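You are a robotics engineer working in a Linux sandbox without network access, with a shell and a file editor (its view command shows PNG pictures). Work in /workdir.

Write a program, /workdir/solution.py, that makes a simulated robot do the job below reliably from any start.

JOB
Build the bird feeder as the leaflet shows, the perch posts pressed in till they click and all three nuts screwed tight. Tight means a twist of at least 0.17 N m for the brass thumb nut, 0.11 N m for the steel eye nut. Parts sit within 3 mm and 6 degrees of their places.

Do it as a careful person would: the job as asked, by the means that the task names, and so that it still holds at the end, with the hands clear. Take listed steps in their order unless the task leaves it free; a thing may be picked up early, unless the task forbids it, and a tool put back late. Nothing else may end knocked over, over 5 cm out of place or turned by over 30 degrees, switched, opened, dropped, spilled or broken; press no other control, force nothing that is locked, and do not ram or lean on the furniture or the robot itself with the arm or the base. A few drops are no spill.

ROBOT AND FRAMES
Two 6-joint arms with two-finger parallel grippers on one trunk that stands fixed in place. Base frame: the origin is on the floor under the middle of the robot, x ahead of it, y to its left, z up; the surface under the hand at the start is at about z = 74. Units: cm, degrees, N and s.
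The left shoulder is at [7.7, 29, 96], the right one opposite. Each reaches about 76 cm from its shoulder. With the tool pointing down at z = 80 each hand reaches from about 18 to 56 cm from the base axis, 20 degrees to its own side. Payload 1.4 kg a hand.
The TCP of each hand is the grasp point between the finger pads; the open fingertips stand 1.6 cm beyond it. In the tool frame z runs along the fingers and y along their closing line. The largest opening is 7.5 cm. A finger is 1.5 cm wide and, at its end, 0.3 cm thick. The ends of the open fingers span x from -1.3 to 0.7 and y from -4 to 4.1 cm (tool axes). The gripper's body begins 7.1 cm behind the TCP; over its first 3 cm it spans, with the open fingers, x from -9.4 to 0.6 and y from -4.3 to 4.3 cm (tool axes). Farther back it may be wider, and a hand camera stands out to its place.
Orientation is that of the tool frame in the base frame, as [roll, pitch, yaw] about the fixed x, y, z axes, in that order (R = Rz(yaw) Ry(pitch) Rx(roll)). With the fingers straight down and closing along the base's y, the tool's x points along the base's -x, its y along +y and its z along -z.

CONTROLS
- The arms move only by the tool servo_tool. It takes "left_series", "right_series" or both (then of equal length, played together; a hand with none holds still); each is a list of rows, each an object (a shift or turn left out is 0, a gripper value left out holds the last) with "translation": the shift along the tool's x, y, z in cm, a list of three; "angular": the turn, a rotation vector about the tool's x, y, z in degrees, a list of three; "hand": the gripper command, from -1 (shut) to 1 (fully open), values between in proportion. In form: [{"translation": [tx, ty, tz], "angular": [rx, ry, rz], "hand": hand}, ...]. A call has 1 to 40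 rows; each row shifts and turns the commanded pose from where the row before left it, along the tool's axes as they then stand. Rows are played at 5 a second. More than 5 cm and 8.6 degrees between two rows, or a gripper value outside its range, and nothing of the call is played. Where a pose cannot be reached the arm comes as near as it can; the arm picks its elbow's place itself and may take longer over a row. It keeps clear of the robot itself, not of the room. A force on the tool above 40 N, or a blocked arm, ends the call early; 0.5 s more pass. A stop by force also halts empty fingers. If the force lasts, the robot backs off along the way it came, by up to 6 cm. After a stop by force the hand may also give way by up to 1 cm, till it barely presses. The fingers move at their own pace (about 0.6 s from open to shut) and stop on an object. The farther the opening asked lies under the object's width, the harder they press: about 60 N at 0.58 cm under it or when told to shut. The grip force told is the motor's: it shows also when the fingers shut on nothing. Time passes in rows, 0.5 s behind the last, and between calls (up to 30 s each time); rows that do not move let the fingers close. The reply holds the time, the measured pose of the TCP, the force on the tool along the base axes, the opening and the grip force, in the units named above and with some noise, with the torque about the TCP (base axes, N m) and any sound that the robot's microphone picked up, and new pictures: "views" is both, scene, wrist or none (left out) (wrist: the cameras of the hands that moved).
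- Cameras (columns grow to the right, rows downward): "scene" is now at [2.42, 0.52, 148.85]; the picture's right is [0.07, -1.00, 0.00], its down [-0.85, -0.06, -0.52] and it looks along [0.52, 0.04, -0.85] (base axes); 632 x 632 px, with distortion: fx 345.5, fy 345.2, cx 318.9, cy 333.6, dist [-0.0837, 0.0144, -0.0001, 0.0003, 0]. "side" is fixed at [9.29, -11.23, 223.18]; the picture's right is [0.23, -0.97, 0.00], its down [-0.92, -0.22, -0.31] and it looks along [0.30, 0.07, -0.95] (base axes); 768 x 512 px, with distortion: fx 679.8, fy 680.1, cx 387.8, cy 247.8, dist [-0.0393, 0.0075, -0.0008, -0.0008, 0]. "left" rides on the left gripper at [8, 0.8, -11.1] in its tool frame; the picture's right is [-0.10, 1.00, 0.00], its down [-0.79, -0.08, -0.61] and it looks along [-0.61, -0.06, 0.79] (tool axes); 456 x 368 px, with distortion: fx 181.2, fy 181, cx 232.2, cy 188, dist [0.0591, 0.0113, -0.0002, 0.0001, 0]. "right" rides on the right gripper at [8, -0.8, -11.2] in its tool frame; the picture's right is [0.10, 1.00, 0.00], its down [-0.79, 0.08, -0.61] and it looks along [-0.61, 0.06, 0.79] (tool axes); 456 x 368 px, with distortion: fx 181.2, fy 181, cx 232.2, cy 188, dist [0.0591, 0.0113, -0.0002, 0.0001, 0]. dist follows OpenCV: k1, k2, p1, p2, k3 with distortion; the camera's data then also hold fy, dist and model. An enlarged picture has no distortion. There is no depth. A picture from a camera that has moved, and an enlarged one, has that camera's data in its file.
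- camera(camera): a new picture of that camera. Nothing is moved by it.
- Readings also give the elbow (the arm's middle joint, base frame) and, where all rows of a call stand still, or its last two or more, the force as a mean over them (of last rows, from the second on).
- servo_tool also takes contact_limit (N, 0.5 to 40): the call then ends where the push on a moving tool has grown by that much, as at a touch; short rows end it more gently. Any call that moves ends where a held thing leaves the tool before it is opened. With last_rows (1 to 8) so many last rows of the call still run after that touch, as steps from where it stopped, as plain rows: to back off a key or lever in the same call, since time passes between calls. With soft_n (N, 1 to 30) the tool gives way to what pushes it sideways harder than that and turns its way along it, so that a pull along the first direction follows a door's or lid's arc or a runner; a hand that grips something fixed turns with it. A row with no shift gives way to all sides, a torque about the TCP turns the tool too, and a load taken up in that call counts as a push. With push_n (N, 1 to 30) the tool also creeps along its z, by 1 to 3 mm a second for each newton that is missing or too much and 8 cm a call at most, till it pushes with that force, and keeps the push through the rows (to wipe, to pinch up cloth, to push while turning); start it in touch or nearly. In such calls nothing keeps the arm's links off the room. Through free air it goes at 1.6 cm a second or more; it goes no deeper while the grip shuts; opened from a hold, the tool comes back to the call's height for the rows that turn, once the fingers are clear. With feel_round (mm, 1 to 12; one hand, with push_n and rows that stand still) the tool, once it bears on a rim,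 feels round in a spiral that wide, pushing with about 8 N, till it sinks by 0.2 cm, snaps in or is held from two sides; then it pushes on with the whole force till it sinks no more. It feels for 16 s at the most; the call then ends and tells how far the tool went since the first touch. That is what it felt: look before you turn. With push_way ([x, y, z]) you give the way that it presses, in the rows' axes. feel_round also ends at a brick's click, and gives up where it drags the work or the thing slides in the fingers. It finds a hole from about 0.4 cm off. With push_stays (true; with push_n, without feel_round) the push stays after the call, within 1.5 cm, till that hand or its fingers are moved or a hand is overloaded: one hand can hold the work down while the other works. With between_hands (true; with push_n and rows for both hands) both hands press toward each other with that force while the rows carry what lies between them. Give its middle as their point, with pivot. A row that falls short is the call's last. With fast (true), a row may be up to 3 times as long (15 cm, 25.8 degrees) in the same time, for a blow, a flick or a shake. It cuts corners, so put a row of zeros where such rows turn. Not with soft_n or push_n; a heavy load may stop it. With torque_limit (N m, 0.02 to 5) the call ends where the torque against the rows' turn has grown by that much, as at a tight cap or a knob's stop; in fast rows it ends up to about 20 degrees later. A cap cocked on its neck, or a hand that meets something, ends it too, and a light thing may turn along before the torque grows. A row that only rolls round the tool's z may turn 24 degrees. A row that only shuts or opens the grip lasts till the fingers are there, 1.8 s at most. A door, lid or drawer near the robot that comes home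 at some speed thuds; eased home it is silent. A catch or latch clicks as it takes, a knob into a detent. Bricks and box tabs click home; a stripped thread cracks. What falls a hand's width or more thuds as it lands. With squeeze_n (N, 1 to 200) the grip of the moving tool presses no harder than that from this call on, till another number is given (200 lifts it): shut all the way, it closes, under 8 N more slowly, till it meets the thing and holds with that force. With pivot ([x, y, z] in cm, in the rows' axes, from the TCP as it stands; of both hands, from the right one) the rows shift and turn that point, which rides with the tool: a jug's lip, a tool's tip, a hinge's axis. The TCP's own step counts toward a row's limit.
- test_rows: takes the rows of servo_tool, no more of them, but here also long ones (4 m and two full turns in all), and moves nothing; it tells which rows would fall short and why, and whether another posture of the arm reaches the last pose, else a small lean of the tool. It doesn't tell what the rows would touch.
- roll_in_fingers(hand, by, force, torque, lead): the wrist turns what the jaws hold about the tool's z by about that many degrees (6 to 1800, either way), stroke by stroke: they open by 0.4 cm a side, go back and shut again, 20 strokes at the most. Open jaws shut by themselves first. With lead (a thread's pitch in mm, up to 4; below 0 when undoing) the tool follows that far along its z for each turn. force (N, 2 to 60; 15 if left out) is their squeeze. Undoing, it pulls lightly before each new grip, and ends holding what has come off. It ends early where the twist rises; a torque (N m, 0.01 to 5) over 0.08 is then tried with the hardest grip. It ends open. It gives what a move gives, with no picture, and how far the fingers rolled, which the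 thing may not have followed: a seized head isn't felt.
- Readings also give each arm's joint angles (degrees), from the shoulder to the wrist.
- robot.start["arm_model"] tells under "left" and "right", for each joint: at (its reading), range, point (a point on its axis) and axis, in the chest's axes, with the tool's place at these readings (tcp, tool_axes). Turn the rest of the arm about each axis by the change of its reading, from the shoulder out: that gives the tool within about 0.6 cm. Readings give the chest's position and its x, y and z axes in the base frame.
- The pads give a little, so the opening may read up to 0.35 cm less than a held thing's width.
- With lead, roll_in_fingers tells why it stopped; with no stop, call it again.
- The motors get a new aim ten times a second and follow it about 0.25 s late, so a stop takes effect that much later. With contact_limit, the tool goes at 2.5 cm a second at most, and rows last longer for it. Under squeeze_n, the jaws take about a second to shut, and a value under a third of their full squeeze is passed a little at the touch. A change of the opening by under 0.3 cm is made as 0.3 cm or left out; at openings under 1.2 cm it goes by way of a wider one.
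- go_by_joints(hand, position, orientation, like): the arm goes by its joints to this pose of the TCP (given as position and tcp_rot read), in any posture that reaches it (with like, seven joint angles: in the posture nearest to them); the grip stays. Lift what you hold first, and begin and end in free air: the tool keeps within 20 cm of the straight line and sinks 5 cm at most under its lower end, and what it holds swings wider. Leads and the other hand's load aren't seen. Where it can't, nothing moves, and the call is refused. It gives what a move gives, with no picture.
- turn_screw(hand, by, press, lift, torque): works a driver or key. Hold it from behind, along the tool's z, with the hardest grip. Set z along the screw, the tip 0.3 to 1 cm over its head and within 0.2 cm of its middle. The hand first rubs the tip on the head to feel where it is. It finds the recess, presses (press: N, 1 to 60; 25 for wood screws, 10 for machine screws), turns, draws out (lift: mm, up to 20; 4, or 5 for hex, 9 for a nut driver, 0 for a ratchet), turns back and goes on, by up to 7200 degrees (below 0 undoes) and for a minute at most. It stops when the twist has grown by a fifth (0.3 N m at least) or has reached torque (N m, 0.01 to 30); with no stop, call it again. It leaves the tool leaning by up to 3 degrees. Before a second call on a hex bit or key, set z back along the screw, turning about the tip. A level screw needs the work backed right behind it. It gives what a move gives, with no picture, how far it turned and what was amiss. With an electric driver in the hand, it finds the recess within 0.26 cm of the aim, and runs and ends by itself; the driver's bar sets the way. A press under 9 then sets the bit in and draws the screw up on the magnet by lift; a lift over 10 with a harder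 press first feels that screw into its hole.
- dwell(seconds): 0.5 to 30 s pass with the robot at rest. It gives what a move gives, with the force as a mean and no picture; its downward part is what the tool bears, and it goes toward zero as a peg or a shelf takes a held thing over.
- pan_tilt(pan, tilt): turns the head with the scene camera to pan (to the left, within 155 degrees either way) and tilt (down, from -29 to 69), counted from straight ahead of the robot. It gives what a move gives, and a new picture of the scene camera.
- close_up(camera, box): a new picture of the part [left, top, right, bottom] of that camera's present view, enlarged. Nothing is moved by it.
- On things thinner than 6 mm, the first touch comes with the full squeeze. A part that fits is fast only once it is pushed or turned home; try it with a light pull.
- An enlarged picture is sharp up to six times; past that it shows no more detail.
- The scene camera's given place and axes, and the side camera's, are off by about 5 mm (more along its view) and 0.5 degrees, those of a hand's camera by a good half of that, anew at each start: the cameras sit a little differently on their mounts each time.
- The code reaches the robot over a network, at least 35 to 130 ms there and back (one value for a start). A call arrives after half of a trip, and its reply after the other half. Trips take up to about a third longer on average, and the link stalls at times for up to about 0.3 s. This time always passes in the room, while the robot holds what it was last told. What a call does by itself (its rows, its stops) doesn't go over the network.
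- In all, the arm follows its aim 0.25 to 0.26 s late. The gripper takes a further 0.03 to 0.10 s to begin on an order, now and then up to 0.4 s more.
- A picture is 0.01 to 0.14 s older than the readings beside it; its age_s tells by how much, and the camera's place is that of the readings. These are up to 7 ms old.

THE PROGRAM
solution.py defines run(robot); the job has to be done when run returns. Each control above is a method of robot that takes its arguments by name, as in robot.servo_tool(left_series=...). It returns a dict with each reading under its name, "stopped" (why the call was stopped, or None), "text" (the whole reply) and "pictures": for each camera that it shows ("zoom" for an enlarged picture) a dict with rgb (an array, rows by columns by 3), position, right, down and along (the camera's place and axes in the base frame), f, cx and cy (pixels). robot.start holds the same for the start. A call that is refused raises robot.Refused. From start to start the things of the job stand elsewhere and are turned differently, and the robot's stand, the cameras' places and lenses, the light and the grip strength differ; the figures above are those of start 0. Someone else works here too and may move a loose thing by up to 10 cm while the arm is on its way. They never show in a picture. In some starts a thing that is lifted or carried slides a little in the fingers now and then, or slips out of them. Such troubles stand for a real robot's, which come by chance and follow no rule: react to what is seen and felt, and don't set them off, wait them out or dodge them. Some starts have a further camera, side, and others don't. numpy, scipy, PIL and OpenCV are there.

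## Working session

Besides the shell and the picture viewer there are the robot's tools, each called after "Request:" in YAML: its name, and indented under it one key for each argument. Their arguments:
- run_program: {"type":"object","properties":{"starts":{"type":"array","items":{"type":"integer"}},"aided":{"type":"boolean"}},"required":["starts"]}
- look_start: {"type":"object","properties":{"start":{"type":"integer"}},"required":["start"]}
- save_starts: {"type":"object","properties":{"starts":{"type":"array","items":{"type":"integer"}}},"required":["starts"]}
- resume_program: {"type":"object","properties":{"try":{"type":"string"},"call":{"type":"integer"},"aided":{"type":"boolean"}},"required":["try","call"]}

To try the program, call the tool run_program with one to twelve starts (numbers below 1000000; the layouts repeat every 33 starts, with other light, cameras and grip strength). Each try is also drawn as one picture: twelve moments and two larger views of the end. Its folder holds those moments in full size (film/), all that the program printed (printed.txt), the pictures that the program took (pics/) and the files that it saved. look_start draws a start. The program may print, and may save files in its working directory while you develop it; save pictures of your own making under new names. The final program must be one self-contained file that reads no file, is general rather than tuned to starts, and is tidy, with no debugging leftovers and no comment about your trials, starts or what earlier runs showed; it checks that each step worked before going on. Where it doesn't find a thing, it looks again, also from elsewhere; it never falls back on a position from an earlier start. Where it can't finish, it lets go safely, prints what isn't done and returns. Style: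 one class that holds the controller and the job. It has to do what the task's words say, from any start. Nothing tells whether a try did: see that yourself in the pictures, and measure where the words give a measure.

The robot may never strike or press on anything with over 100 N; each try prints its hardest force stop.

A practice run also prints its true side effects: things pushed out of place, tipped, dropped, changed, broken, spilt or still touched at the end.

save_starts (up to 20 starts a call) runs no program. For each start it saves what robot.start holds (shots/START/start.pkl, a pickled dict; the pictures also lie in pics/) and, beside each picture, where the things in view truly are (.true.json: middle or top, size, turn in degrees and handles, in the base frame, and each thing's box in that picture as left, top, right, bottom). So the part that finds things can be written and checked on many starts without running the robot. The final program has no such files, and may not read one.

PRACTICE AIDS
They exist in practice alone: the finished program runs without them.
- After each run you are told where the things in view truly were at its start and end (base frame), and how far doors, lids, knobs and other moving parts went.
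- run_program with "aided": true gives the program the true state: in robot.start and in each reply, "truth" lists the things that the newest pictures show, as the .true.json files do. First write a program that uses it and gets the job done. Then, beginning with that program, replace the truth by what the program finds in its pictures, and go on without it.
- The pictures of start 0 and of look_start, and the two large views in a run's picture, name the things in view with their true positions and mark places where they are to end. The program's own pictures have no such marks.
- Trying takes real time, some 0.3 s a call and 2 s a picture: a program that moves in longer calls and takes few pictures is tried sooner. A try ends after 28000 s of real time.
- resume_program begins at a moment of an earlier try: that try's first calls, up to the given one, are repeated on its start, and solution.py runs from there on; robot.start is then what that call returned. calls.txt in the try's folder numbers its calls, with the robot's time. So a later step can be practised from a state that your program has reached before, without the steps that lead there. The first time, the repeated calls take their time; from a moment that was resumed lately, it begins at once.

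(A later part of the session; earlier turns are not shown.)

```bash
cd /workdir && cat src/00_head.py src/10_shapes.py src/15_gripper.py
```

```text
"""Builds the bird feeder of the leaflet with two arms.

Every part has an edge model that is fitted to enlarged pictures.  One Kalman filter joins these
fits: it holds the poses of the parts and cameras and the errors of both arms' readings.  A planner
picks hand, grip and path for each part, and each step is checked by sight and touch.
Lengths are in cm, forces in N; angles are in degrees, but radians inside six-vectors.
"""
import itertools

import cv2
import numpy as np
from scipy.spatial import ConvexHull
from scipy.spatial.transform import Rotation

TABLE = 74.0
SIDE = {'left': 1, 'right': -1}
JOINT_LOW = np.array([-148.0, -88, 2, -88, 2, -118])
JOINT_HIGH = np.array([173.0, 118, 175, 88, 178, 118])
UP = np.array([0.0, 0, 1])
DEG = np.pi / 180


# ---------------------------------------------------------------- poses

def unit(v):
    v = np.asarray(v, float)
    return v / (np.linalg.norm(v, axis=-1, keepdims=True) + 1e-12)


def shift(x=0.0, y=0.0, z=0.0):
    T = np.eye(4)
    T[:3, 3] = x, y, z
    return T


def turn(axis, degrees):
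    """Pose, or array of poses, turned about the axis 0, 1 or 2."""
    a = np.asarray(degrees, float) * DEG
    T = np.zeros(a.shape + (4, 4))
    i, j = (axis + 1) % 3, (axis + 2) % 3
    T[..., axis, axis] = T[..., 3, 3] = 1
    T[..., i, i] = T[..., j, j] = np.cos(a)
    T[..., j, i] = np.sin(a)
    T[..., i, j] = -np.sin(a)
    return T


def frame(R, p):
    T = np.eye(4)
    T[:3, :3], T[:3, 3] = R, p
    return T


def inv(T):
    return frame(T[:3, :3].T, -T[:3, :3].T @ T[:3, 3])


def apply(T, P):
    return np.asarray(P, float) @ T[:3, :3].T + T[:3, 3]


def step(d):
    """The pose that a six-vector (shift, rotation vector) stands for."""
    return frame(cv2.Rodrigues(np.array(d[3:], float))[0], d[:3])


def delta(A, B):
    """The six-vector from pose A to pose B, in A's axes."""
    D = inv(A) @ B
    return np.r_[D[:3, 3], Rotation.from_matrix(D[:3, :3]).as_rotvec()]


def apart(A, B):
    """Distance and angle between two poses."""
    d = delta(A, B)
    return np.linalg.norm(d[:3]), np.linalg.norm(d[3:]) / DEG


def adjoint(T):
    R = T[:3, :3]
    return np.block([[R, np.cross(T[:3, 3], R.T).T], [np.zeros((3, 3)), R]])


def spread(place, angle):
    """Covariance of a six-vector from its standard deviations (one or three each)."""
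    return np.diag(np.r_[np.ones(3) * place, np.ones(3) * angle * DEG] ** 2)


def heading(v):
    return np.arctan2(v[1], v[0]) / DEG


def tilt(T):
    return np.arccos(np.clip(T[2, 2], -1, 1)) / DEG


def straight(A, B, length=4.0, angle=7.0):
    """Poses on the straight way from A (left out) to B."""
    far, turned = apart(A, B)
    n = max(1, int(np.ceil(max(far / length, turned / angle))))
    d = delta(A, B)
    return [A @ step(d * k / n) for k in range(1, n + 1)]


# ---------------------------------------------------------------- the arm

def links(hand, q):
    """Frames of an arm's six links and of its tool, for one set of joint angles or many."""
    q, s = np.asarray(q, float), SIDE[hand]
    F = [shift(6, 30 * s, 96) @ turn(2, -s * q[..., 0])]
    F.append(F[-1] @ shift(2, 0, 0) @ turn(1, q[..., 1]))
    F.append(F[-1] @ shift(0, 0, 26.4) @ turn(1, q[..., 2]))
    F.append(F[-1] @ shift(-6, 0, 24.5) @ turn(1, q[..., 3]))
    F.append(F[-1] @ shift(0, 0, 7.4) @ turn(0, s * (90 - q[..., 4])))
    F.append(F[-1] @ turn(2, -s * q[..., 5]))
    F.append(F[-1] @ shift(4.39, 0, 16.63))
    return F


def joint_angles(hand, T):
    """Joint angles for one tool pose or many; nan beyond the arm's length."""
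    s = SIDE[hand]
    wrist = (T @ [-4.39, 0, -16.63, 1])[..., :3] - [6, 30 * s, 96]
    swing = np.arctan2(wrist[..., 1], wrist[..., 0])
    local = turn(2, -swing / DEG) @ T
    pitch = (np.arctan2(local[..., 0, 2], local[..., 2, 2]) + 1) % (2 * np.pi) - 1
    side = np.arcsin(np.clip(-local[..., 1, 2], -1, 1))
    out = np.hypot(wrist[..., 0], wrist[..., 1]) - 2 - 7.4 * np.sin(pitch)
    high = wrist[..., 2] - 7.4 * np.cos(pitch)
    upper, fore = 26.4, np.hypot(24.5, 6)
    cosine = (out ** 2 + high ** 2 - upper ** 2 - fore ** 2) / (2 * upper * fore)
    bend = np.arccos(np.where(np.abs(cosine) <= 1, cosine, np.nan))
    shoulder = np.arctan2(out, high) - np.arctan2(fore * np.sin(bend), upper + fore * np.cos(bend))
    elbow = bend + np.arctan2(6, 24.5)
    rest = turn(0, -side / DEG) @ turn(1, -pitch / DEG) @ local
    roll = np.arctan2(rest[..., 1, 0], rest[..., 0, 0])
    return np.stack([-s * swing, shoulder, elbow, pitch - shoulder - elbow,
                     np.pi / 2 - s * side, -s * roll], -1) / DEG


def joint_room(q):
    """Degrees left to the nearest joint stop or to the stretched elbow; negative beyond them."""
    low = np.maximum(JOINT_LOW, [-148, -88, 22, -88, 15, -118])
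    high = np.minimum(JOINT_HIGH, [173, 118, 165, 88, 165, 118])
    return np.nan_to_num(np.minimum(q - low, high - q).min(-1), nan=-99)


def joint_twists(hand, F):
    """What one degree of each joint does, as columns of six-vectors in the base frame."""
    s = SIDE[hand]
    axes = [-s * F[0][:3, 2], F[1][:3, 1], F[2][:3, 1], F[3][:3, 1], -s * F[4][:3, 0], -s * F[5][:3, 2]]
    return np.array([np.r_[np.cross(f[:3, 3], a), a] for f, a in zip(F, axes)]).T * DEG


def joint_loads(hand, F):
    """Torque of the arm's own weight on each joint, N m."""
    twists, load = joint_twists(hand, F) / DEG, np.zeros(6)
    for link, middle, mass in ((1, (0, 0, 13), 1.3), (2, (-4, 0, 12), 0.9), (3, (0, 0, 5), 0.45),
                               (4, (0, 0, 2), 0.4), (5, (0, 0, 6), 0.7)):
        weight = -0.0981 * mass * UP
        load[:link + 1] += (np.r_[weight, np.cross(apply(F[link], middle), weight)] @ twists)[:link + 1]
    return load


# ---------------------------------------------------------------- shapes
# A shape has edges, which pictures are fitted to, and convex solids, which hide and block things.
# An edge sample is: point, tangent, the normals of its two faces, and a radius if it is instead
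# the axis of a round body, whose outline then lies that far to one side.

def circle(radius, centre=(0, 0), corners=24):
    a = np.arange(corners) * 2 * np.pi / corners
    return np.c_[np.cos(a), np.sin(a)] * radius + centre


def rectangle(a, b, radius=0.0, centre=(0, 0)):
    corners = []
    for k, (sx, sy) in enumerate(((1, 1), (-1, 1), (-1, -1), (1, -1))):
        for t in (90 * k + np.linspace(0, 90, 4 if radius else 1)) * DEG:
            corners.append([sx * (a - radius) + radius * np.cos(t), sy * (b - radius) + radius * np.sin(t)])
    return np.array(corners) + centre


def extrude(outline, low, high):
    return np.array([[*p, z] for p in outline for z in (low, high)], float)


def box(x, y, z):
    return np.array(list(itertools.product(x, y, z)), float)


def hull(points, count=14):
    """The main planes round some points, as rows (outward normal, offset)."""
    H = ConvexHull(points)
    a, b, c = points[H.simplices.T]
    planes = []
    for e in H.equations[np.argsort(-np.linalg.norm(np.cross(b - a, c - a), axis=1))]:
        if not any(e[:3] @ p[:3] > 0.97 for p in planes):
            planes.append(np.r_[e[:3], -(points @ e[:3]).max()])
    return np.array((planes + [planes[0]] * count)[:count])


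def moved_solids(T, solids, grow=0.0):
    normals = solids[..., :3] @ T[:3, :3].T
    return np.concatenate([normals, (solids[..., 3] - normals @ T[:3, 3] - grow)[..., None]], -1)


def line(a, b, face1, face2, gap, radius=0.0):
    a, b = np.asarray(a, float), np.asarray(b, float)
    n = max(1, int(round(np.linalg.norm(b - a) / gap)))
    return [np.r_[a + (b - a) * t, unit(b - a), unit(face1), unit(face2), radius] for t in (np.arange(n) + 0.5) / n]


def rim(outline, z, gap, up=1, hole=False):
    """The edge round a top face (a bottom face with up = -1) or round a hole in it."""
    return [e for a, b in zip(outline, np.roll(outline, -1, 0))
            for e in line([*a, z], [*b, z], up * UP, np.array([b[1] - a[1], a[0] - b[0], 0]) * (-1 if hole else 1), gap)]


def prism(outline, low, high, gap, bottom=True):
    outline = np.asarray(outline, float)
    sides = np.roll(outline, -1, 0) - outline
    faces = unit(np.c_[sides[:, 1], -sides[:, 0], np.zeros(len(sides))])
    edges = rim(outline, high, gap) + (rim(outline, low, gap, -1) if bottom else [])
    for k, p in enumerate(outline):
        if faces[k] @ faces[k - 1] < 0.85:
            edges += line([*p, low], [*p, high], faces[k - 1], faces[k], gap)
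    return edges


def tube(a, b, radius, gap):
    return line(a, b, np.zeros(3), np.zeros(3), gap, radius) + line(a, b, np.zeros(3), np.zeros(3), gap, -radius)


def moved_edges(T, edges):
    E = np.array(edges)
    return list(np.c_[apply(T, E[:, :3]), (E[:, 3:12].reshape(-1, 3) @ T[:3, :3].T).reshape(-1, 9), E[:, 12]])


def make_shape(edges, solids, colour=None, shrink=0.06):
    """Solids are given by their corners; they hide their own edges only from `shrink` inside on."""
    solids = [np.asarray(s, float) for s in solids]
    edges = np.array(edges)
    corners = np.vstack(solids)
    return dict(edges=edges, solids=np.array([hull(s) for s in solids]), corners=corners, colour=colour,
                shrink=shrink, middle=(corners.min(0) + corners.max(0)) / 2,
                bounds=np.array([box(*zip(s.min(0), s.max(0))) for s in solids]))


ALONG_X = frame([[0, 0, 1], [1, 0, 0], [0, 1, 0]], np.zeros(3))   # turns a y-z profile into a bar along x


def floor_shape(top=1.7, rod=7.4, rod_top=16.9):
    z = top - 0.07
    edges = prism(rectangle(15, 9.5, 1.2), 0, top, 0.5) + rim(rectangle(5.81, 2.08), z, 0.5, hole=True)
    solids = [extrude(rectangle(15, 9.5, 1.2), 0, top)]
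    for s in (1, -1):
        for hole in (rectangle(5.81, 2.12, 0, (0, 4.9 * s)), rectangle(0.98, 4.57, 0, (rod * s, 0)),
                     circle(2.18, (11.8 * s, 0)), circle(0.52, (10 * s, 8.2), 12), circle(0.52, (10 * s, -8.2), 12)):
            edges += rim(hole, z, 0.5, hole=True)
        edges += tube((rod * s, 0, rod_top - 1.8), (rod * s, 0, rod_top - 0.2), 0.3, 0.2)
        solids.append(extrude(circle(0.34, (rod * s, 0), 8), top, rod_top))
    return make_shape(edges, solids, 'wood', 0.15)


def pan_shape(a=5.7, b=2.0, high=1.8, corner=0.4):
    walls = [box((-a, a), (s * b, s * (b - 0.1)), (0, high)) for s in (1, -1)]
    walls += [box((s * a, s * (a - 0.1)), (-b, b), (0, high)) for s in (1, -1)]
    return make_shape(prism(rectangle(a, b, corner), 0, high, 0.3),
                      walls + [box((-a, a), (-b, b), (0, 0.12))], 'steel', 0.03)


def wedge_shape(a=5.7, b=1.95, side=1.6, high=3.6, ridge=0.1):
    profile = [(-b, 0), (b, 0), (b, side), (ridge, high), (-ridge, high), (-b, side)]
    return make_shape(moved_edges(ALONG_X, prism(profile, -a, a, 0.3)),
                      [apply(ALONG_X, extrude(profile, -a, a))], 'pale')


def stack_shape(pieces, colour, gap, extra=()):
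    """Round pieces (radius, from, to) along the z axis."""
    edges = list(extra)
    for r, low, high in pieces:
        edges += tube((0, 0, low), (0, 0, high), r, gap)
        for z, up in ((low, -1), (high, 1)):
            if not any(R > r and a - 0.01 <= z <= b + 0.01 for R, a, b in pieces):
                edges += rim(circle(r, corners=int(np.clip(5 * r / gap, 12, 36))), z, gap, up)
    return make_shape(edges, [extrude(circle(r, corners=12), low, high) for r, low, high in pieces], colour)


def post_shape(foot=0.49, body=0.8, pin=0.4, low=1.0, high=3.0, top=4.0):
    return stack_shape([(foot, 0, low), (body, low, high), (pin, high, top)], 'green', 0.15)


def cup_shape(foot=2.1, outer=2.4, inner=2.15, ledge=0.8, high=3.0):
    shape = stack_shape([(foot, 0, ledge), (outer, ledge, high)], 'blue', 0.3,
                        rim(circle(inner, corners=36), high, 0.4, hole=True))
    return shape


def thumb_shape(outer=1.2, high=1.0, hole=0.3):
    return stack_shape([(outer, 0, high)], 'brass', 0.15, rim(circle(hole, corners=12), high, 0.2, hole=True))


def eye_shape(collar=0.8, high=1.1, centre=2.4, ring=1.15, wire=0.3):
    points = np.insert(circle(ring, (0, centre)), 1, 0, 1)
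    edges = prism(circle(collar), 0, high, 0.2) + tube((0, 0, 0), (0, 0, high), collar, 0.15)
    for a, b in zip(points, np.roll(points, -1, 0)):
        edges += tube(a, b, wire, 0.3)
    ball = wire * np.vstack([np.eye(3), -np.eye(3), unit(box((-1, 1), (-1, 1), (-1, 1)))])
    solids = [np.vstack([points[k] + ball, points[(k + 3) % 24] + ball]) for k in range(0, 24, 3)]
    return make_shape(edges, solids + [extrude(circle(collar, corners=12), 0, high)], 'steel', 0.1)


def strip_shape(a, b, high, corner, holes, radius, colour, stud=None, sunk=0.07):
    """A flat bar with holes along it and perhaps a stud (radius, top) in its middle."""
    edges, solids = prism(rectangle(a, b, corner), 0, high, 0.3), [extrude(rectangle(a, b, corner), 0, high)]
    for x in holes:
        edges += rim(circle(radius, (x, 0), 16), high - sunk, 0.2, hole=True)
    if stud:
        edges += tube((0, 0, high), (0, 0, stud[1]), stud[0], 0.2)
        solids.append(extrude(circle(stud[0], corners=8), high, stud[1]))
    return make_shape(edges, solids, colour, 0.1)


def rail_shape(a=11.3, b=0.9, high=1.0, corner=0.4, hole=10.0, radius=0.47):
    return strip_shape(a, b, high, corner, (hole, -hole), radius, 'pale')


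def bar_shape(a=9.0, b=1.0, high=0.6, corner=0.4, hole=7.4, radius=0.38, stud=0.3, top=1.6):
    return strip_shape(a, b, high, corner, (hole, -hole), radius, 'steel', (stud, top))


def holder_shape(a=7.6, b=1.5, high=1.6, corner=0.4, pitch=4.0, radius=0.56):
    return strip_shape(a, b, high, corner, pitch * np.array([-1.5, -0.5, 0.5, 1.5]), radius, 'drab')


def end_shape(a=0.9, b=4.5, eave=10.5, high=12.5, ridge=1.0, groove=2.8, wide=0.22, stop=2.5, deep=0.5, bore=0.38):
    """Its two grooves face +x."""
    profile = [(-b, 0), (b, 0), (b, eave), (ridge, high), (-ridge, high), (-b, eave)]
    edges = moved_edges(ALONG_X, prism(profile, -a, a, 0.4)) + rim(circle(bore, corners=12), high - 0.05, 0.2, hole=True)
    for y, s in itertools.product((groove, -groove), (1, -1)):
        edges += line((a, y + s * wide, stop), (a, y + s * wide, eave + 0.6), (1, 0, 0), (0, -s, 0), 0.4)
    return make_shape(edges, [apply(ALONG_X, extrude(profile, -a, a))], 'wood', 0.1)


def pane_shape(a=6.9, b=0.15, high=7.6):
    return make_shape(prism(rectangle(a, b), 0, high, 0.3), [box((-a, a), (-b, b), (0, high))], 'glass', 0.04)


def roof_shape(a=10.5, b=7.2, ridge=1.1, top=5.5, under=3.6, neck=4.2, eave=0.45, foot=6.97, hole=7.4, radius=0.4):
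    beam = [(-ridge, under), (ridge, under), (ridge, top), (-ridge, top)]
    slope = np.array([(ridge, neck - 0.55), (foot, 0), (b, eave), (ridge, neck)])
    edges, solids = prism(beam, -a, a, 0.4), [extrude(beam, -a, a)]
    for profile in (slope, slope[::-1] * [-1, 1]):
        edges += prism(profile, -a, a, 0.5)
        solids.append(extrude(profile, -a, a))
    edges = moved_edges(ALONG_X, edges)
    for x in (hole, -hole):
        edges += rim(circle(radius, (x, 0), 16), top - 0.05, 0.2, hole=True)
    return make_shape(edges, [apply(ALONG_X, s) for s in solids], 'green', 0.08)


def rack_shape(a=12.3, b=5.3, high=2.0, corner=0.6):
    return make_shape(prism(rectangle(a, b, corner), 0, high, 0.4), [extrude(rectangle(a, b, corner), 0, high)], 'drab')


# The finger's section, from its tip up: z, the x of its slanted edge, and its thickness.
FINGER = np.array([(1.6, -0.8, 0.3), (0.0, -2.1, 0.5), (-2.0, -3.9, 1.0), (-4.5, -6.0, 2.2), (-6.3, -7.0, 2.7)])
FINGER_FRONT = 0.6
FINGER_SOLIDS = {s: np.array([hull(np.array([(x, s * y, z) for z, back, thick in FINGER[k:k + 3]
                                             for x in (FINGER_FRONT, back) for y in (0, thick)])) for k in (0, 2)])
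                 for s in (1, -1)}


def gripper_solids(width):
    """Fingers and their carriage in the tool frame, for what they hide."""
    reach = max(4.4, width / 2 + 2.7)
    return np.concatenate([moved_solids(shift(0, s * width / 2, 0), FINGER_SOLIDS[s]) for s in (1, -1)]
                          + [[hull(box((-9.4, 0.7), (-reach, reach), (-8.8, -6.1)))]])


def gripper_balls(hand, width):
    """The gripper as balls (x, y, z, radius) in the tool frame; the fingers' come first."""
    balls = []
    for z in (1.45, 0.9, 0.3, -0.4, -1.2, -2.1, -3.1, -4.2, -5.3):
        back, thick = (np.interp(-z, -FINGER[:, 0], FINGER[:, k]) for k in (1, 2))
        r = thick / 2
        for x in np.linspace(FINGER_FRONT - r, back + r, 3 + (z < 0) + (z < -1)):
            balls += [(x, s * (width / 2 + r), z, r) for s in (1, -1)]
    reach = max(4.3, width / 2 + 2.7)
    balls += [(x, y, -7.4, 1.2) for x in np.linspace(-8.3, -0.5, 6) for y in np.linspace(1.1 - reach, reach - 1.1, 6)]
    balls += [(-4.4, 0, z, 3.0) for z in (-10.5, -12.5, -14.5)] + [(-7.5, y, -10.0, 1.3) for y in (-0.7, 0.7)]
    balls += [(x, SIDE[hand] * 0.065 * (x + 4.4), -12.3, 0.55) for x in np.arange(-1, 8, 0.9)]
    return np.array(balls + [(8.65, SIDE[hand] * 0.85, -11.9, 1.55)])


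ARM_BALLS = {2: np.array([(0, 0, 0, 5.0)] + [(-6, 0, z, 4.2) for z in (5, 10, 15, 20)]),
             3: np.array([(0, 0, 0, 4.6), (-3.5, 0, 3, 3.8), (-5.5, 0, 7.4, 3.8), (-2, 0, 7.4, 3.8), (0.5, 0, 7.4, 3.4)]),
             1: np.array([(0, 0, z, 4.6) for z in (5, 10, 15, 20)])}

ARM_SOLIDS = {1: np.array([hull(box((-5, 5), (-5.5, 5.5), (-5, 32)))]),
              2: np.array([hull(box((-10.5, 4), (-5, 5), (-5, 29)))]),
              3: np.array([hull(box((-9.5, 4.5), (-4.5, 4.5), (-4.5, 11.5)))]),
              6: np.array([hull(box((-8.8, -1), (-3.4, 3.4), (-15, -8))), hull(box((-1, 10.3), (-2.2, 2.2), (-13.6, -10.3)))])}
PLATE = box((-20, 15), (-45, 45), (87, 89.3))    # the arms' mounting plate
PLATE_SOLID = np.array([hull(PLATE)])
```

```bash
cd /workdir && cat src/20_fit.py src/30_class.py
```

```text
# ---------------------------------------------------------------- fitting shapes to pictures
# Poses here are those of a thing in the camera's frame; pictures are free of distortion.

def camera_pose(picture):
    u, _, v = np.linalg.svd(np.c_[picture['right'], picture['down'], picture['along']])
    return frame(u @ v, picture['position'])


def pixels(picture, P):
    ray = P[..., :2] / np.maximum(P[..., 2:], 0.5)
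    if 'dist' in picture:
        r2 = np.minimum((ray ** 2).sum(-1, keepdims=True), 4)
        ray = ray * (1 + picture['dist'][0] * r2 + picture['dist'][1] * r2 ** 2)
    return ray * picture['f'] + [picture['cx'], picture['cy']]


def hidden(P, solids):
    """Which points have a solid between them and the origin."""
    if not len(solids) or not len(P):
        return np.zeros(len(P), bool)
    S = solids.astype(np.float32)
    rate = (P.astype(np.float32) @ S[..., :3].reshape(-1, 3).T).reshape(len(P), *S.shape[:2])
    rate[np.abs(rate) < 1e-6] = 1e-6
    t = -S[..., 3] / rate
    enter, leave = np.where(rate < 0, t, -np.inf).max(2), np.where(rate > 0, t, np.inf).min(2)
    return ((enter < leave) & (enter < 1) & (leave > 0)).any(1)


def visible_edges(picture, shape, T, others):
    """Edge points in sight, their normals in the picture, which are on the outline, and their rows."""
    E = shape['edges']
    sight = unit(E[:, :3] - inv(T)[:3, 3])
    across = unit(np.cross(E[:, 3:6], sight))
    P = E[:, :3] + across * E[:, 12:]
    facing = -np.einsum('nfk,nk->nf', E[:, 6:12].reshape(-1, 2, 3), sight)
    round_body = E[:, 12] != 0
    C = apply(T, P)
    uv = pixels(picture, C)
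    size = np.array(picture['rgb'].shape[1::-1])
    i = np.flatnonzero((round_body | (facing.max(1) > 0.08)) & (C[:, 2] > 2) & (uv > 3).all(1) & (uv < size - 4).all(1)
                       & (np.abs((E[:, 3:6] * sight).sum(1)) < 0.97))
    i = i[~hidden(C[i], np.concatenate([moved_solids(T, shape['solids'], -shape['shrink']), others]))]
    outward = across[i] * np.sign(E[i, 12:] + ((E[i, 6:9] + E[i, 9:12]) * across[i]).sum(1, keepdims=True))
    along = unit(pixels(picture, apply(T, P[i] + 0.01 * E[i, 3:6])) - uv[i])
    normals = along[:, ::-1] * [-1, 1]
    normals *= np.where((normals * (pixels(picture, apply(T, P[i] + 0.01 * outward)) - uv[i])).sum(1) < 0, -1, 1)[:, None]
    return P[i], normals, (round_body | (facing.min(1) < 0))[i], i


def pixel_rates(picture, T, P):
    """How the points' pixels move with the six-vector of the pose."""
    C = apply(T, P)
    A = np.zeros((len(P), 2, 3))
    A[:, 0, 0] = A[:, 1, 1] = picture['f'] / C[:, 2]
    A[:, :, 2] = -picture['f'] * C[:, :2] / C[:, 2:] ** 2
    A = A @ T[:3, :3]
    return np.concatenate([A, np.cross(P[:, None], A)], 2)


def tones(picture):
    """Log brightness, red against blue, and green against both."""
    if 'tones' not in picture:
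        g = np.log(cv2.GaussianBlur(picture['rgb'].astype(np.float32), (0, 0), 0.7) + 25)
        picture['tones'] = np.dstack([g.mean(2), 1.5 * (g[..., 0] - g[..., 2]), 2 * g[..., 1] - g[..., 0] - g[..., 2]])
    return picture['tones']


def edge_maps(picture, level):
    """Edge strength (0 to 1) for eight directions, in a picture made `level` times smaller."""
    if level not in picture:
        small = cv2.resize(tones(picture), None, fx=1 / level, fy=1 / level, interpolation=cv2.INTER_AREA)
        gx, gy = cv2.Sobel(small, cv2.CV_32F, 1, 0) / 4, cv2.Sobel(small, cv2.CV_32F, 0, 1) / 4
        a, b = (gx * gx - gy * gy).sum(2), 2 * (gx * gy).sum(2)
        power = [np.maximum(a * float(np.cos(t)) + b * float(np.sin(t)), 0) for t in np.arange(8) * np.pi / 4]
        picture[level] = np.array([cv2.GaussianBlur(e / (e + 0.02), (0, 0), 0.8) for e in power])
    return picture[level]


def rough_poses(picture, shape, T, cov, others, rng):
    """The few best poses within the covariance, by an annealed random search."""
    P, normals = visible_edges(picture, shape, T, others)[:2]
    if len(P) < 8:
        return [T]
    some = rng.permutation(len(P))[:160]
    P, normals = P[some], normals[some]
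    J = pixel_rates(picture, T, P)
    H = np.einsum('nai,naj->ij', J, J) / len(P)
    doubt = np.sqrt(np.trace(H @ cov))
    if doubt < 2:
        return [T]
    uv = pixels(picture, apply(T, P))
    way = np.round(np.arctan2(normals[:, 1], normals[:, 0]) * 8 / np.pi).astype(int) % 8
    prior, best, scatter = np.linalg.inv(cov), np.zeros((1, 6)), 1.5 * cov
    for level in [n for n in (8, 4, 2) if n < max(doubt / 3, 2.1)]:
        maps = edge_maps(picture, level)
        for narrow in (1.0, 0.6):
            tried = np.repeat(best, 900 // len(best), 0)
            tried = np.vstack([best, tried + rng.multivariate_normal(np.zeros(6), scatter, len(tried), check_valid='ignore')])
            at = ((uv.ravel() + tried @ J.reshape(-1, 6).T).reshape(len(tried), -1, 2) + 0.5) / level
            at = np.clip(at, 0, np.array(maps.shape[:0:-1]) - 1).astype(np.int32)
            score = maps[way, at[..., 1], at[..., 0]].mean(1) - 0.004 * ((tried @ prior) * tried).sum(1)
            best = tried[np.argsort(-score)[:30]]
            scatter = np.linalg.inv(prior + H / (level * narrow) ** 2)
    distinct = []
    for d in best:
        if all((d - e) @ H @ (d - e) > 16 for e in distinct):
            distinct.append(d)
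    return [T @ step(d) for d in distinct[:3]] + [T]


def sample(image, uv):
    uv = uv.astype(np.float32)
    return cv2.remap(image, uv[..., 0], uv[..., 1], cv2.INTER_LINEAR, borderMode=cv2.BORDER_REPLICATE)


def edge_peaks(picture, uv, normals, reach):
    """Offsets and strengths (0 to 1) of the edges that cross each normal."""
    across = normals[:, None] * np.arange(-reach - 2, reach + 3)[:, None]
    along = normals[:, ::-1] * [-1, 1]
    strip = sum(sample(tones(picture), (uv + along * k)[:, None] + across) for k in (-1.5, 0, 1.5)) / 3
    g = np.linalg.norm(strip[:, 2:] - strip[:, :-2], axis=2)
    a, b, c = g[:, :-2], g[:, 1:-1], g[:, 2:]
    peak = (b >= a) & (b > c)
    offsets = np.arange(-reach, reach + 1) + np.where(peak, 0.5 * (a - c) / np.minimum(a - 2 * b + c, -1e-6), 0)
    return offsets, np.where(peak, b * b / (b * b + 0.012), 0)


def refine_pose(picture, shape, T, expected, cov, others, widths=(4, 2, 1)):
    """Draws the edges onto the picture's.  Gives the pose, how well it fits, and what the picture
    alone says about it (information matrix and vector)."""
    prior = np.linalg.inv(cov)
    for width in widths:
        P, normals, outline, _ = visible_edges(picture, shape, T, others)
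        if len(P) < 8:
            return dict(pose=T, score=0.0, count=len(P), seen=0.0)
        C = apply(T, P)
        J = np.einsum('na,nai->ni', normals, pixel_rates(picture, T, P))
        fuzz = max(1.0, 0.02 * picture['f'] / np.median(C[:, 2]))
        width = max(width, fuzz)
        offsets, strength = edge_peaks(picture, pixels(picture, C), normals, int(3 * width + 1))
        d, off = np.zeros(6), delta(expected, T)
        for _ in range(6):
            w = strength * np.exp(-0.5 * ((offsets - (J @ d)[:, None]) / width) ** 2)
            total = w.sum(1)
            aim = (w * offsets).sum(1) / (total + 1e-9)
            weight = min(1, 40 / len(P)) / (0.6 * width) ** 2 * total / (total + 0.25)
            H, b = (J.T * weight) @ J, J.T @ (weight * aim)
            d = np.linalg.solve(H + prior, b - prior @ off)
        T = T @ step(d)
    off = delta(expected, T)
    return dict(pose=T, score=w.max(1).mean(), count=len(P), info=H, pull=b - H @ d, odd=off @ prior @ off,
                seen=len(P) / len(shape['edges']))


def fit_pose(picture, shape, T, cov, others, rng):
    fits = [refine_pose(picture, shape, start, T, cov, others) for start in rough_poses(picture, shape, T, cov, others, rng)]
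    return max(fits, key=lambda f: f['score'] - 0.002 * f.get('odd', 0))


SHAPES = dict(floor=floor_shape(), pan=pan_shape(), wedge=wedge_shape(), post=post_shape(), rail=rail_shape(),
              cup=cup_shape(), end=end_shape(), pane=pane_shape(), roof=roof_shape(), bar=bar_shape(),
              thumb=thumb_shape(), eye=eye_shape(), rack=rack_shape(), holder=holder_shape())
ROUND = ('post', 'cup', 'thumb')
PARK = np.array([-95.0, -25, 115, 80, 90, 0])


def kind(name):
    return name.split()[0]


class FeederBuilder:
    """The controller of the two arms and the job."""

    def __init__(self, robot):
        self.robot = robot
        self.rng = np.random.default_rng(0)
        self.reply = robot.start
        self.lens = dict(robot.start['pictures'])
        self.reading = {h: self.tool_reading(h) for h in SIDE}
        self.command = dict(self.reading)
        self.angles = {h: joint_angles(h, self.reading[h]) for h in SIDE}
        self.width = {h: self.reply[h + '_width'] for h in SIDE}
        self.mount = {h: inv(self.reading[h]) @ camera_pose(self.lens[h]) for h in SIDE}
        self.value, self.parent, self.index, self.cov = {}, {}, {}, np.zeros((0, 0))
        self.things = []
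        self.start_filter()

    def note(self, *words):
        """A hook for progress reports."""

    # ------------------------------------------------------------ the filter
    # Each entry is a pose relative to its parent (a thing, a hand or the room), except the joints'
    # errors.  A hand's true pose is base * arm(readings + errors) * local, where `local` takes up
    # what the arm's model leaves unexplained near the present posture.

    def start_filter(self):
        self.enter('scene', camera_pose(self.lens['scene']), spread((0.5, 0.5, 0.9), 0.5))
        for h, s in SIDE.items():
            at_shoulder = adjoint(shift(6, 30 * s, 96))
            self.enter(h + ' base', np.eye(4), at_shoulder @ spread(1.5, 0.7) @ at_shoulder.T)
            self.enter(h + ' joints', np.array([0, 0, -1.0, 0, 0, 0, 0, 0, 0.3, 0.6, 0.9, 0]),
                       np.diag([0.7, 0.8, 1.2, 3.5, 2.5, 2.5, 0.01, 0.06, 0.2, 0.4, 0.8, 0.5]) ** 2)
            self.enter(h + ' local', np.eye(4), spread(0.1, 0.15))
            self.enter(h + ' eye', self.mount[h], spread(0.35, 0.3), h)
            now = self.angles[h]
            self.angles[h] = joint_angles(h, shift(35, 20 * s, 88) @ turn(1, 180))
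            tool = self.pose(h)
            self.update(self.rates(h, None)[:3], delta(tool, links(h, self.angles[h])[-1])[:3], 0.7 ** 2 * np.eye(3))
            self.angles[h] = now

    def enter(self, name, value, cov, parent=None):
        """Sets an entry anew, with no tie to the others."""
        if name not in self.index:
            self.index[name] = slice(len(self.cov), len(self.cov) + len(cov))
            self.cov = np.pad(self.cov, (0, len(cov)))
        i = self.index[name]
        self.cov[i, :] = self.cov[:, i] = 0
        self.cov[i, i] = cov
        self.value[name], self.parent[name] = value, parent

    def loosen(self, name, cov):
        self.cov[self.index[name], self.index[name]] += cov

    def joint_errors(self, hand, q):
        errors = self.value[hand + ' joints']
        return errors[:6] + errors[6:] * joint_loads(hand, links(hand, q))

    def pose(self, name):
        """The true pose of a thing, camera or hand in the room."""
        if name is None:
            return np.eye(4)
        if name in SIDE:
            return self.true_tool(name, self.angles[name])
        return self.pose(self.parent[name]) @ self.value[name]

    def true_tool(self, hand, q):
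        return self.value[hand + ' base'] @ links(hand, q + self.joint_errors(hand, q))[-1] @ self.value[hand + ' local']

    def angles_for(self, hand, T):
        """The joint readings at which the tool truly is at T (one pose, or many with the present sag)."""
        q = joint_angles(hand, inv(self.value[hand + ' base']) @ T @ inv(self.value[hand + ' local']))
        rough = q - self.joint_errors(hand, self.angles[hand])
        return q - self.joint_errors(hand, rough) if q.ndim == 1 else rough

    def twists(self, name):
        A = np.zeros((6, len(self.cov)))
        while name is not None and name not in SIDE:
            A[:, self.index[name]] = adjoint(self.pose(name))
            name = self.parent[name]
        if name is not None:
            q, base = self.angles[name], adjoint(self.value[name + ' base'])
            J = base @ joint_twists(name, links(name, q + self.joint_errors(name, q)))
            A[:, self.index[name + ' base']] = base
            A[:, self.index[name + ' joints']] = np.c_[J, J * joint_loads(name, links(name, q))]
            A[:, self.index[name + ' local']] = adjoint(self.pose(name))
        return A

    def rates(self, name, seen_from):
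        """How a thing's pose relative to another changes with the filter's entries."""
        return adjoint(inv(self.pose(name))) @ (self.twists(name) - self.twists(seen_from))

    def doubt(self, name, seen_from):
        A = self.rates(name, seen_from)
        return A @ self.cov @ A.T

    def update(self, A, miss, noise, rounds=1, relinearise=None):
        before, change = dict(self.value), np.zeros(len(self.cov))
        for k in range(rounds):
            if k:
                A, miss = relinearise()
            gain = np.linalg.solve(A @ self.cov @ A.T + noise, A @ self.cov).T
            change = gain @ (miss + A @ change)
            for name, i in self.index.items():
                self.value[name] = before[name] + change[i] if before[name].ndim == 1 else before[name] @ step(change[i])
        keep = np.eye(len(self.cov)) - gain @ A
        self.cov = keep @ self.cov @ keep.T + gain @ noise @ gain.T

    def measure(self, name, seen_from, T, noise):
        """Tells the filter that a thing's pose relative to another is T."""
        def linearise():
            return self.rates(name, seen_from), delta(inv(self.pose(seen_from)) @ self.pose(name), T)
        A, miss = linearise()
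        self.update(A, miss, noise, 3 if np.linalg.norm(miss[3:]) > DEG else 1, linearise)

    def tool_reading(self, hand):
        R = Rotation.from_euler('xyz', self.reply[hand + '_tcp_rot'], degrees=True).as_matrix()
        return frame(R, self.reply[hand + '_position'])

    def arm_is_at(self, hand, reading):
        """Takes in a new reading; the farther the arm went, the less its local error still holds."""
        q = joint_angles(hand, reading)
        if np.isnan(q).any():
            q = np.delete(self.reply[hand + '_joint angles'], 2)
        went = np.linalg.norm(q - self.angles[hand])
        self.reading[hand], self.angles[hand] = reading, q
        if went > 0.3:
            name, keep = hand + ' local', np.exp(-0.01 - went / 120 - (went / 60) ** 2)
            i = self.index[name]
            self.cov[i, :] *= keep
            self.cov[:, i] *= keep
            self.loosen(name, (1 - keep ** 2) * spread(0.1, 0.15))
            self.value[name] = step(keep * delta(np.eye(4), self.value[name]))

    # ------------------------------------------------------------ looking

    def eye(self, camera):
        return camera if camera == 'scene' else camera + ' eye'

    def shape(self, name):
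        return SHAPES[kind(name)]

    def zoom(self, camera, points, margin=1.0):
        """An enlarged picture of some points of the room, or None if they are out of view."""
        lens = self.lens[camera]
        size = np.array(lens['rgb'].shape[1::-1])
        P = apply(inv(self.pose(self.eye(camera))), points)
        P = P[P[:, 2] > 2]
        if not len(P):
            return None
        uv = pixels(lens, P)
        pad = margin * lens['f'] / P[:, 2].min()
        low, high = np.clip(uv.min(0) - pad, 0, size), np.clip(uv.max(0) + pad, 0, size)
        if (high - low).min() < 4:
            return None
        half = np.maximum((high - low) / 2, size / 12)
        middle = np.clip((low + high) / 2, half, size - half)
        corners = [int(round(v)) for v in np.r_[middle - half, middle + half]]
        picture = self.robot.close_up(camera=camera, box=corners)['pictures']['zoom']
        picture['camera'] = camera
        if camera in SIDE:
            self.arm_is_at(camera, camera_pose(picture) @ inv(self.mount[camera]))
        return picture

    def screens(self, picture, name):
        """The solids, in the camera's frame, that may hide a thing in a picture."""
        camera = picture['camera']
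        view = inv(self.pose(self.eye(camera)))
        size = np.array(picture['rgb'].shape[1::-1])
        solids = [np.zeros((0, 14, 4))]
        for other in self.things:
            if other != name:
                T, shape = view @ self.pose(other), self.shape(other)
                uv = pixels(picture, apply(T, shape['corners']))
                if (uv.max(0) > 0).all() and (uv.min(0) < size).all():
                    touching = other == self.parent.get(name) or self.parent[other] == self.parent.get(name) is not None
                    solids.append(moved_solids(T, shape['solids'], -0.03 if touching else 0.05))
        for h in SIDE:
            solids.append(moved_solids(view @ self.pose(h), gripper_solids(self.width[h]), 0.12 if h == camera else 0.5))
            if h != camera:
                solids.append(moved_solids(view, self.arm_solids(h)))
        return np.concatenate(solids + [moved_solids(view, PLATE_SOLID)])

    def arm_solids(self, hand):
        F = links(hand, self.angles[hand] + self.joint_errors(hand, self.angles[hand]))
        return np.concatenate([moved_solids(self.value[hand + ' base'] @ F[k], S) for k, S in ARM_SOLIDS.items()])

    def fit(self, picture, name, extra=None):
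        """Fits a thing near where it is expected; `extra` widens the search."""
        eye = self.eye(picture['camera'])
        T = inv(self.pose(eye)) @ self.pose(name)
        cov = 2 * self.doubt(name, eye) + spread(0.03, 0.1) + (0 if extra is None else extra)
        found = fit_pose(picture, self.shape(name), T, cov, self.screens(picture, name), self.rng)
        found['moved'] = np.linalg.norm((apply(found['pose'], self.shape(name)['middle']) - apply(T, self.shape(name)['middle'])))
        return found

    def accept(self, picture, name, found):
        info = found['info'].copy()
        pull = found['pull'].copy()
        if kind(name) in ROUND:
            info[5, :] = info[:, 5] = pull[5] = 0
        noise = np.linalg.inv(info + np.linalg.inv(spread(20, 90)))
        self.measure(name, self.eye(picture['camera']), found['pose'] @ step(np.clip(noise @ pull, -1, 1) * 0 + self.tame(noise, pull)), noise + spread(0.01, 0.03))

    def tame(self, noise, pull):
        return noise @ pull

    # ------------------------------------------------------------ moving

    def call(self, tool, **arguments):
        self.reply = getattr(self.robot, tool)(**arguments)
        for h in SIDE:
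            if h + '_position' in self.reply:
                self.arm_is_at(h, self.tool_reading(h))
                self.width[h] = self.reply[h + '_width']
        return self.reply

    def play(self, ways, opening=None, **options):
        """Plays commanded poses, a list for each hand; gives why it stopped, or None."""
        count = max(len(way) for way in ways.values())
        for first in range(0, count, 40):
            series = {}
            for h, way in ways.items():
                rows = []
                for T in (list(way) + [way[-1]] * count)[first:min(first + 40, count)]:
                    d = delta(self.command[h], T)
                    rows.append(dict(translation=d[:3].tolist(), angular=(d[3:] / DEG).tolist()))
                    self.command[h] = T
                if opening is not None:
                    rows[0]['hand'] = float(np.clip(opening / 3.75 - 1, -1, 1))
                series[h + '_series'] = rows
            reply = self.call('servo_tool', **series, **options)
            short = [h for h in ways if h + ' hand out of reach' in reply['text']]
            if reply['stopped'] or short:
                for h in ways:
                    self.command[h] = self.reading[h]
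                return reply['stopped'] or 'out of reach'
        return None

    def joint_way(self, hand, waypoints, length=4.7, angle=8.2):
        """Commanded poses through some sets of joint readings, as few as the rows' limits allow."""
        last, q = self.command[hand], joint_angles(hand, self.command[hand])
        q = self.angles[hand] if np.isnan(q).any() else q
        dense = []
        for goal in waypoints:
            dense += list(np.linspace(q, goal, 2 + int(3 * np.abs(goal - q).max()))[1:])
            q = goal
        poses, way = links(hand, np.array(dense))[-1], []
        for T, following in zip(poses[:-1], poses[1:]):
            turned = np.arccos(np.clip((np.sum(last[:3, :3] * following[:3, :3]) - 1) / 2, -1, 1)) / DEG
            if np.linalg.norm(following[:3, 3] - last[:3, 3]) > length or turned > angle:
                way.append(T)
                last = T
        return way + [poses[-1]]

    def commanded(self, hand, T):
        return links(hand, self.angles_for(hand, T))[-1]

    def glide(self, hand, T, length=3.0, angle=6.0, **options):
        """Takes the tool straight to the true pose T."""
        return self.play({hand: straight(self.command[hand], self.commanded(hand, T), length, angle)}, **options)
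```

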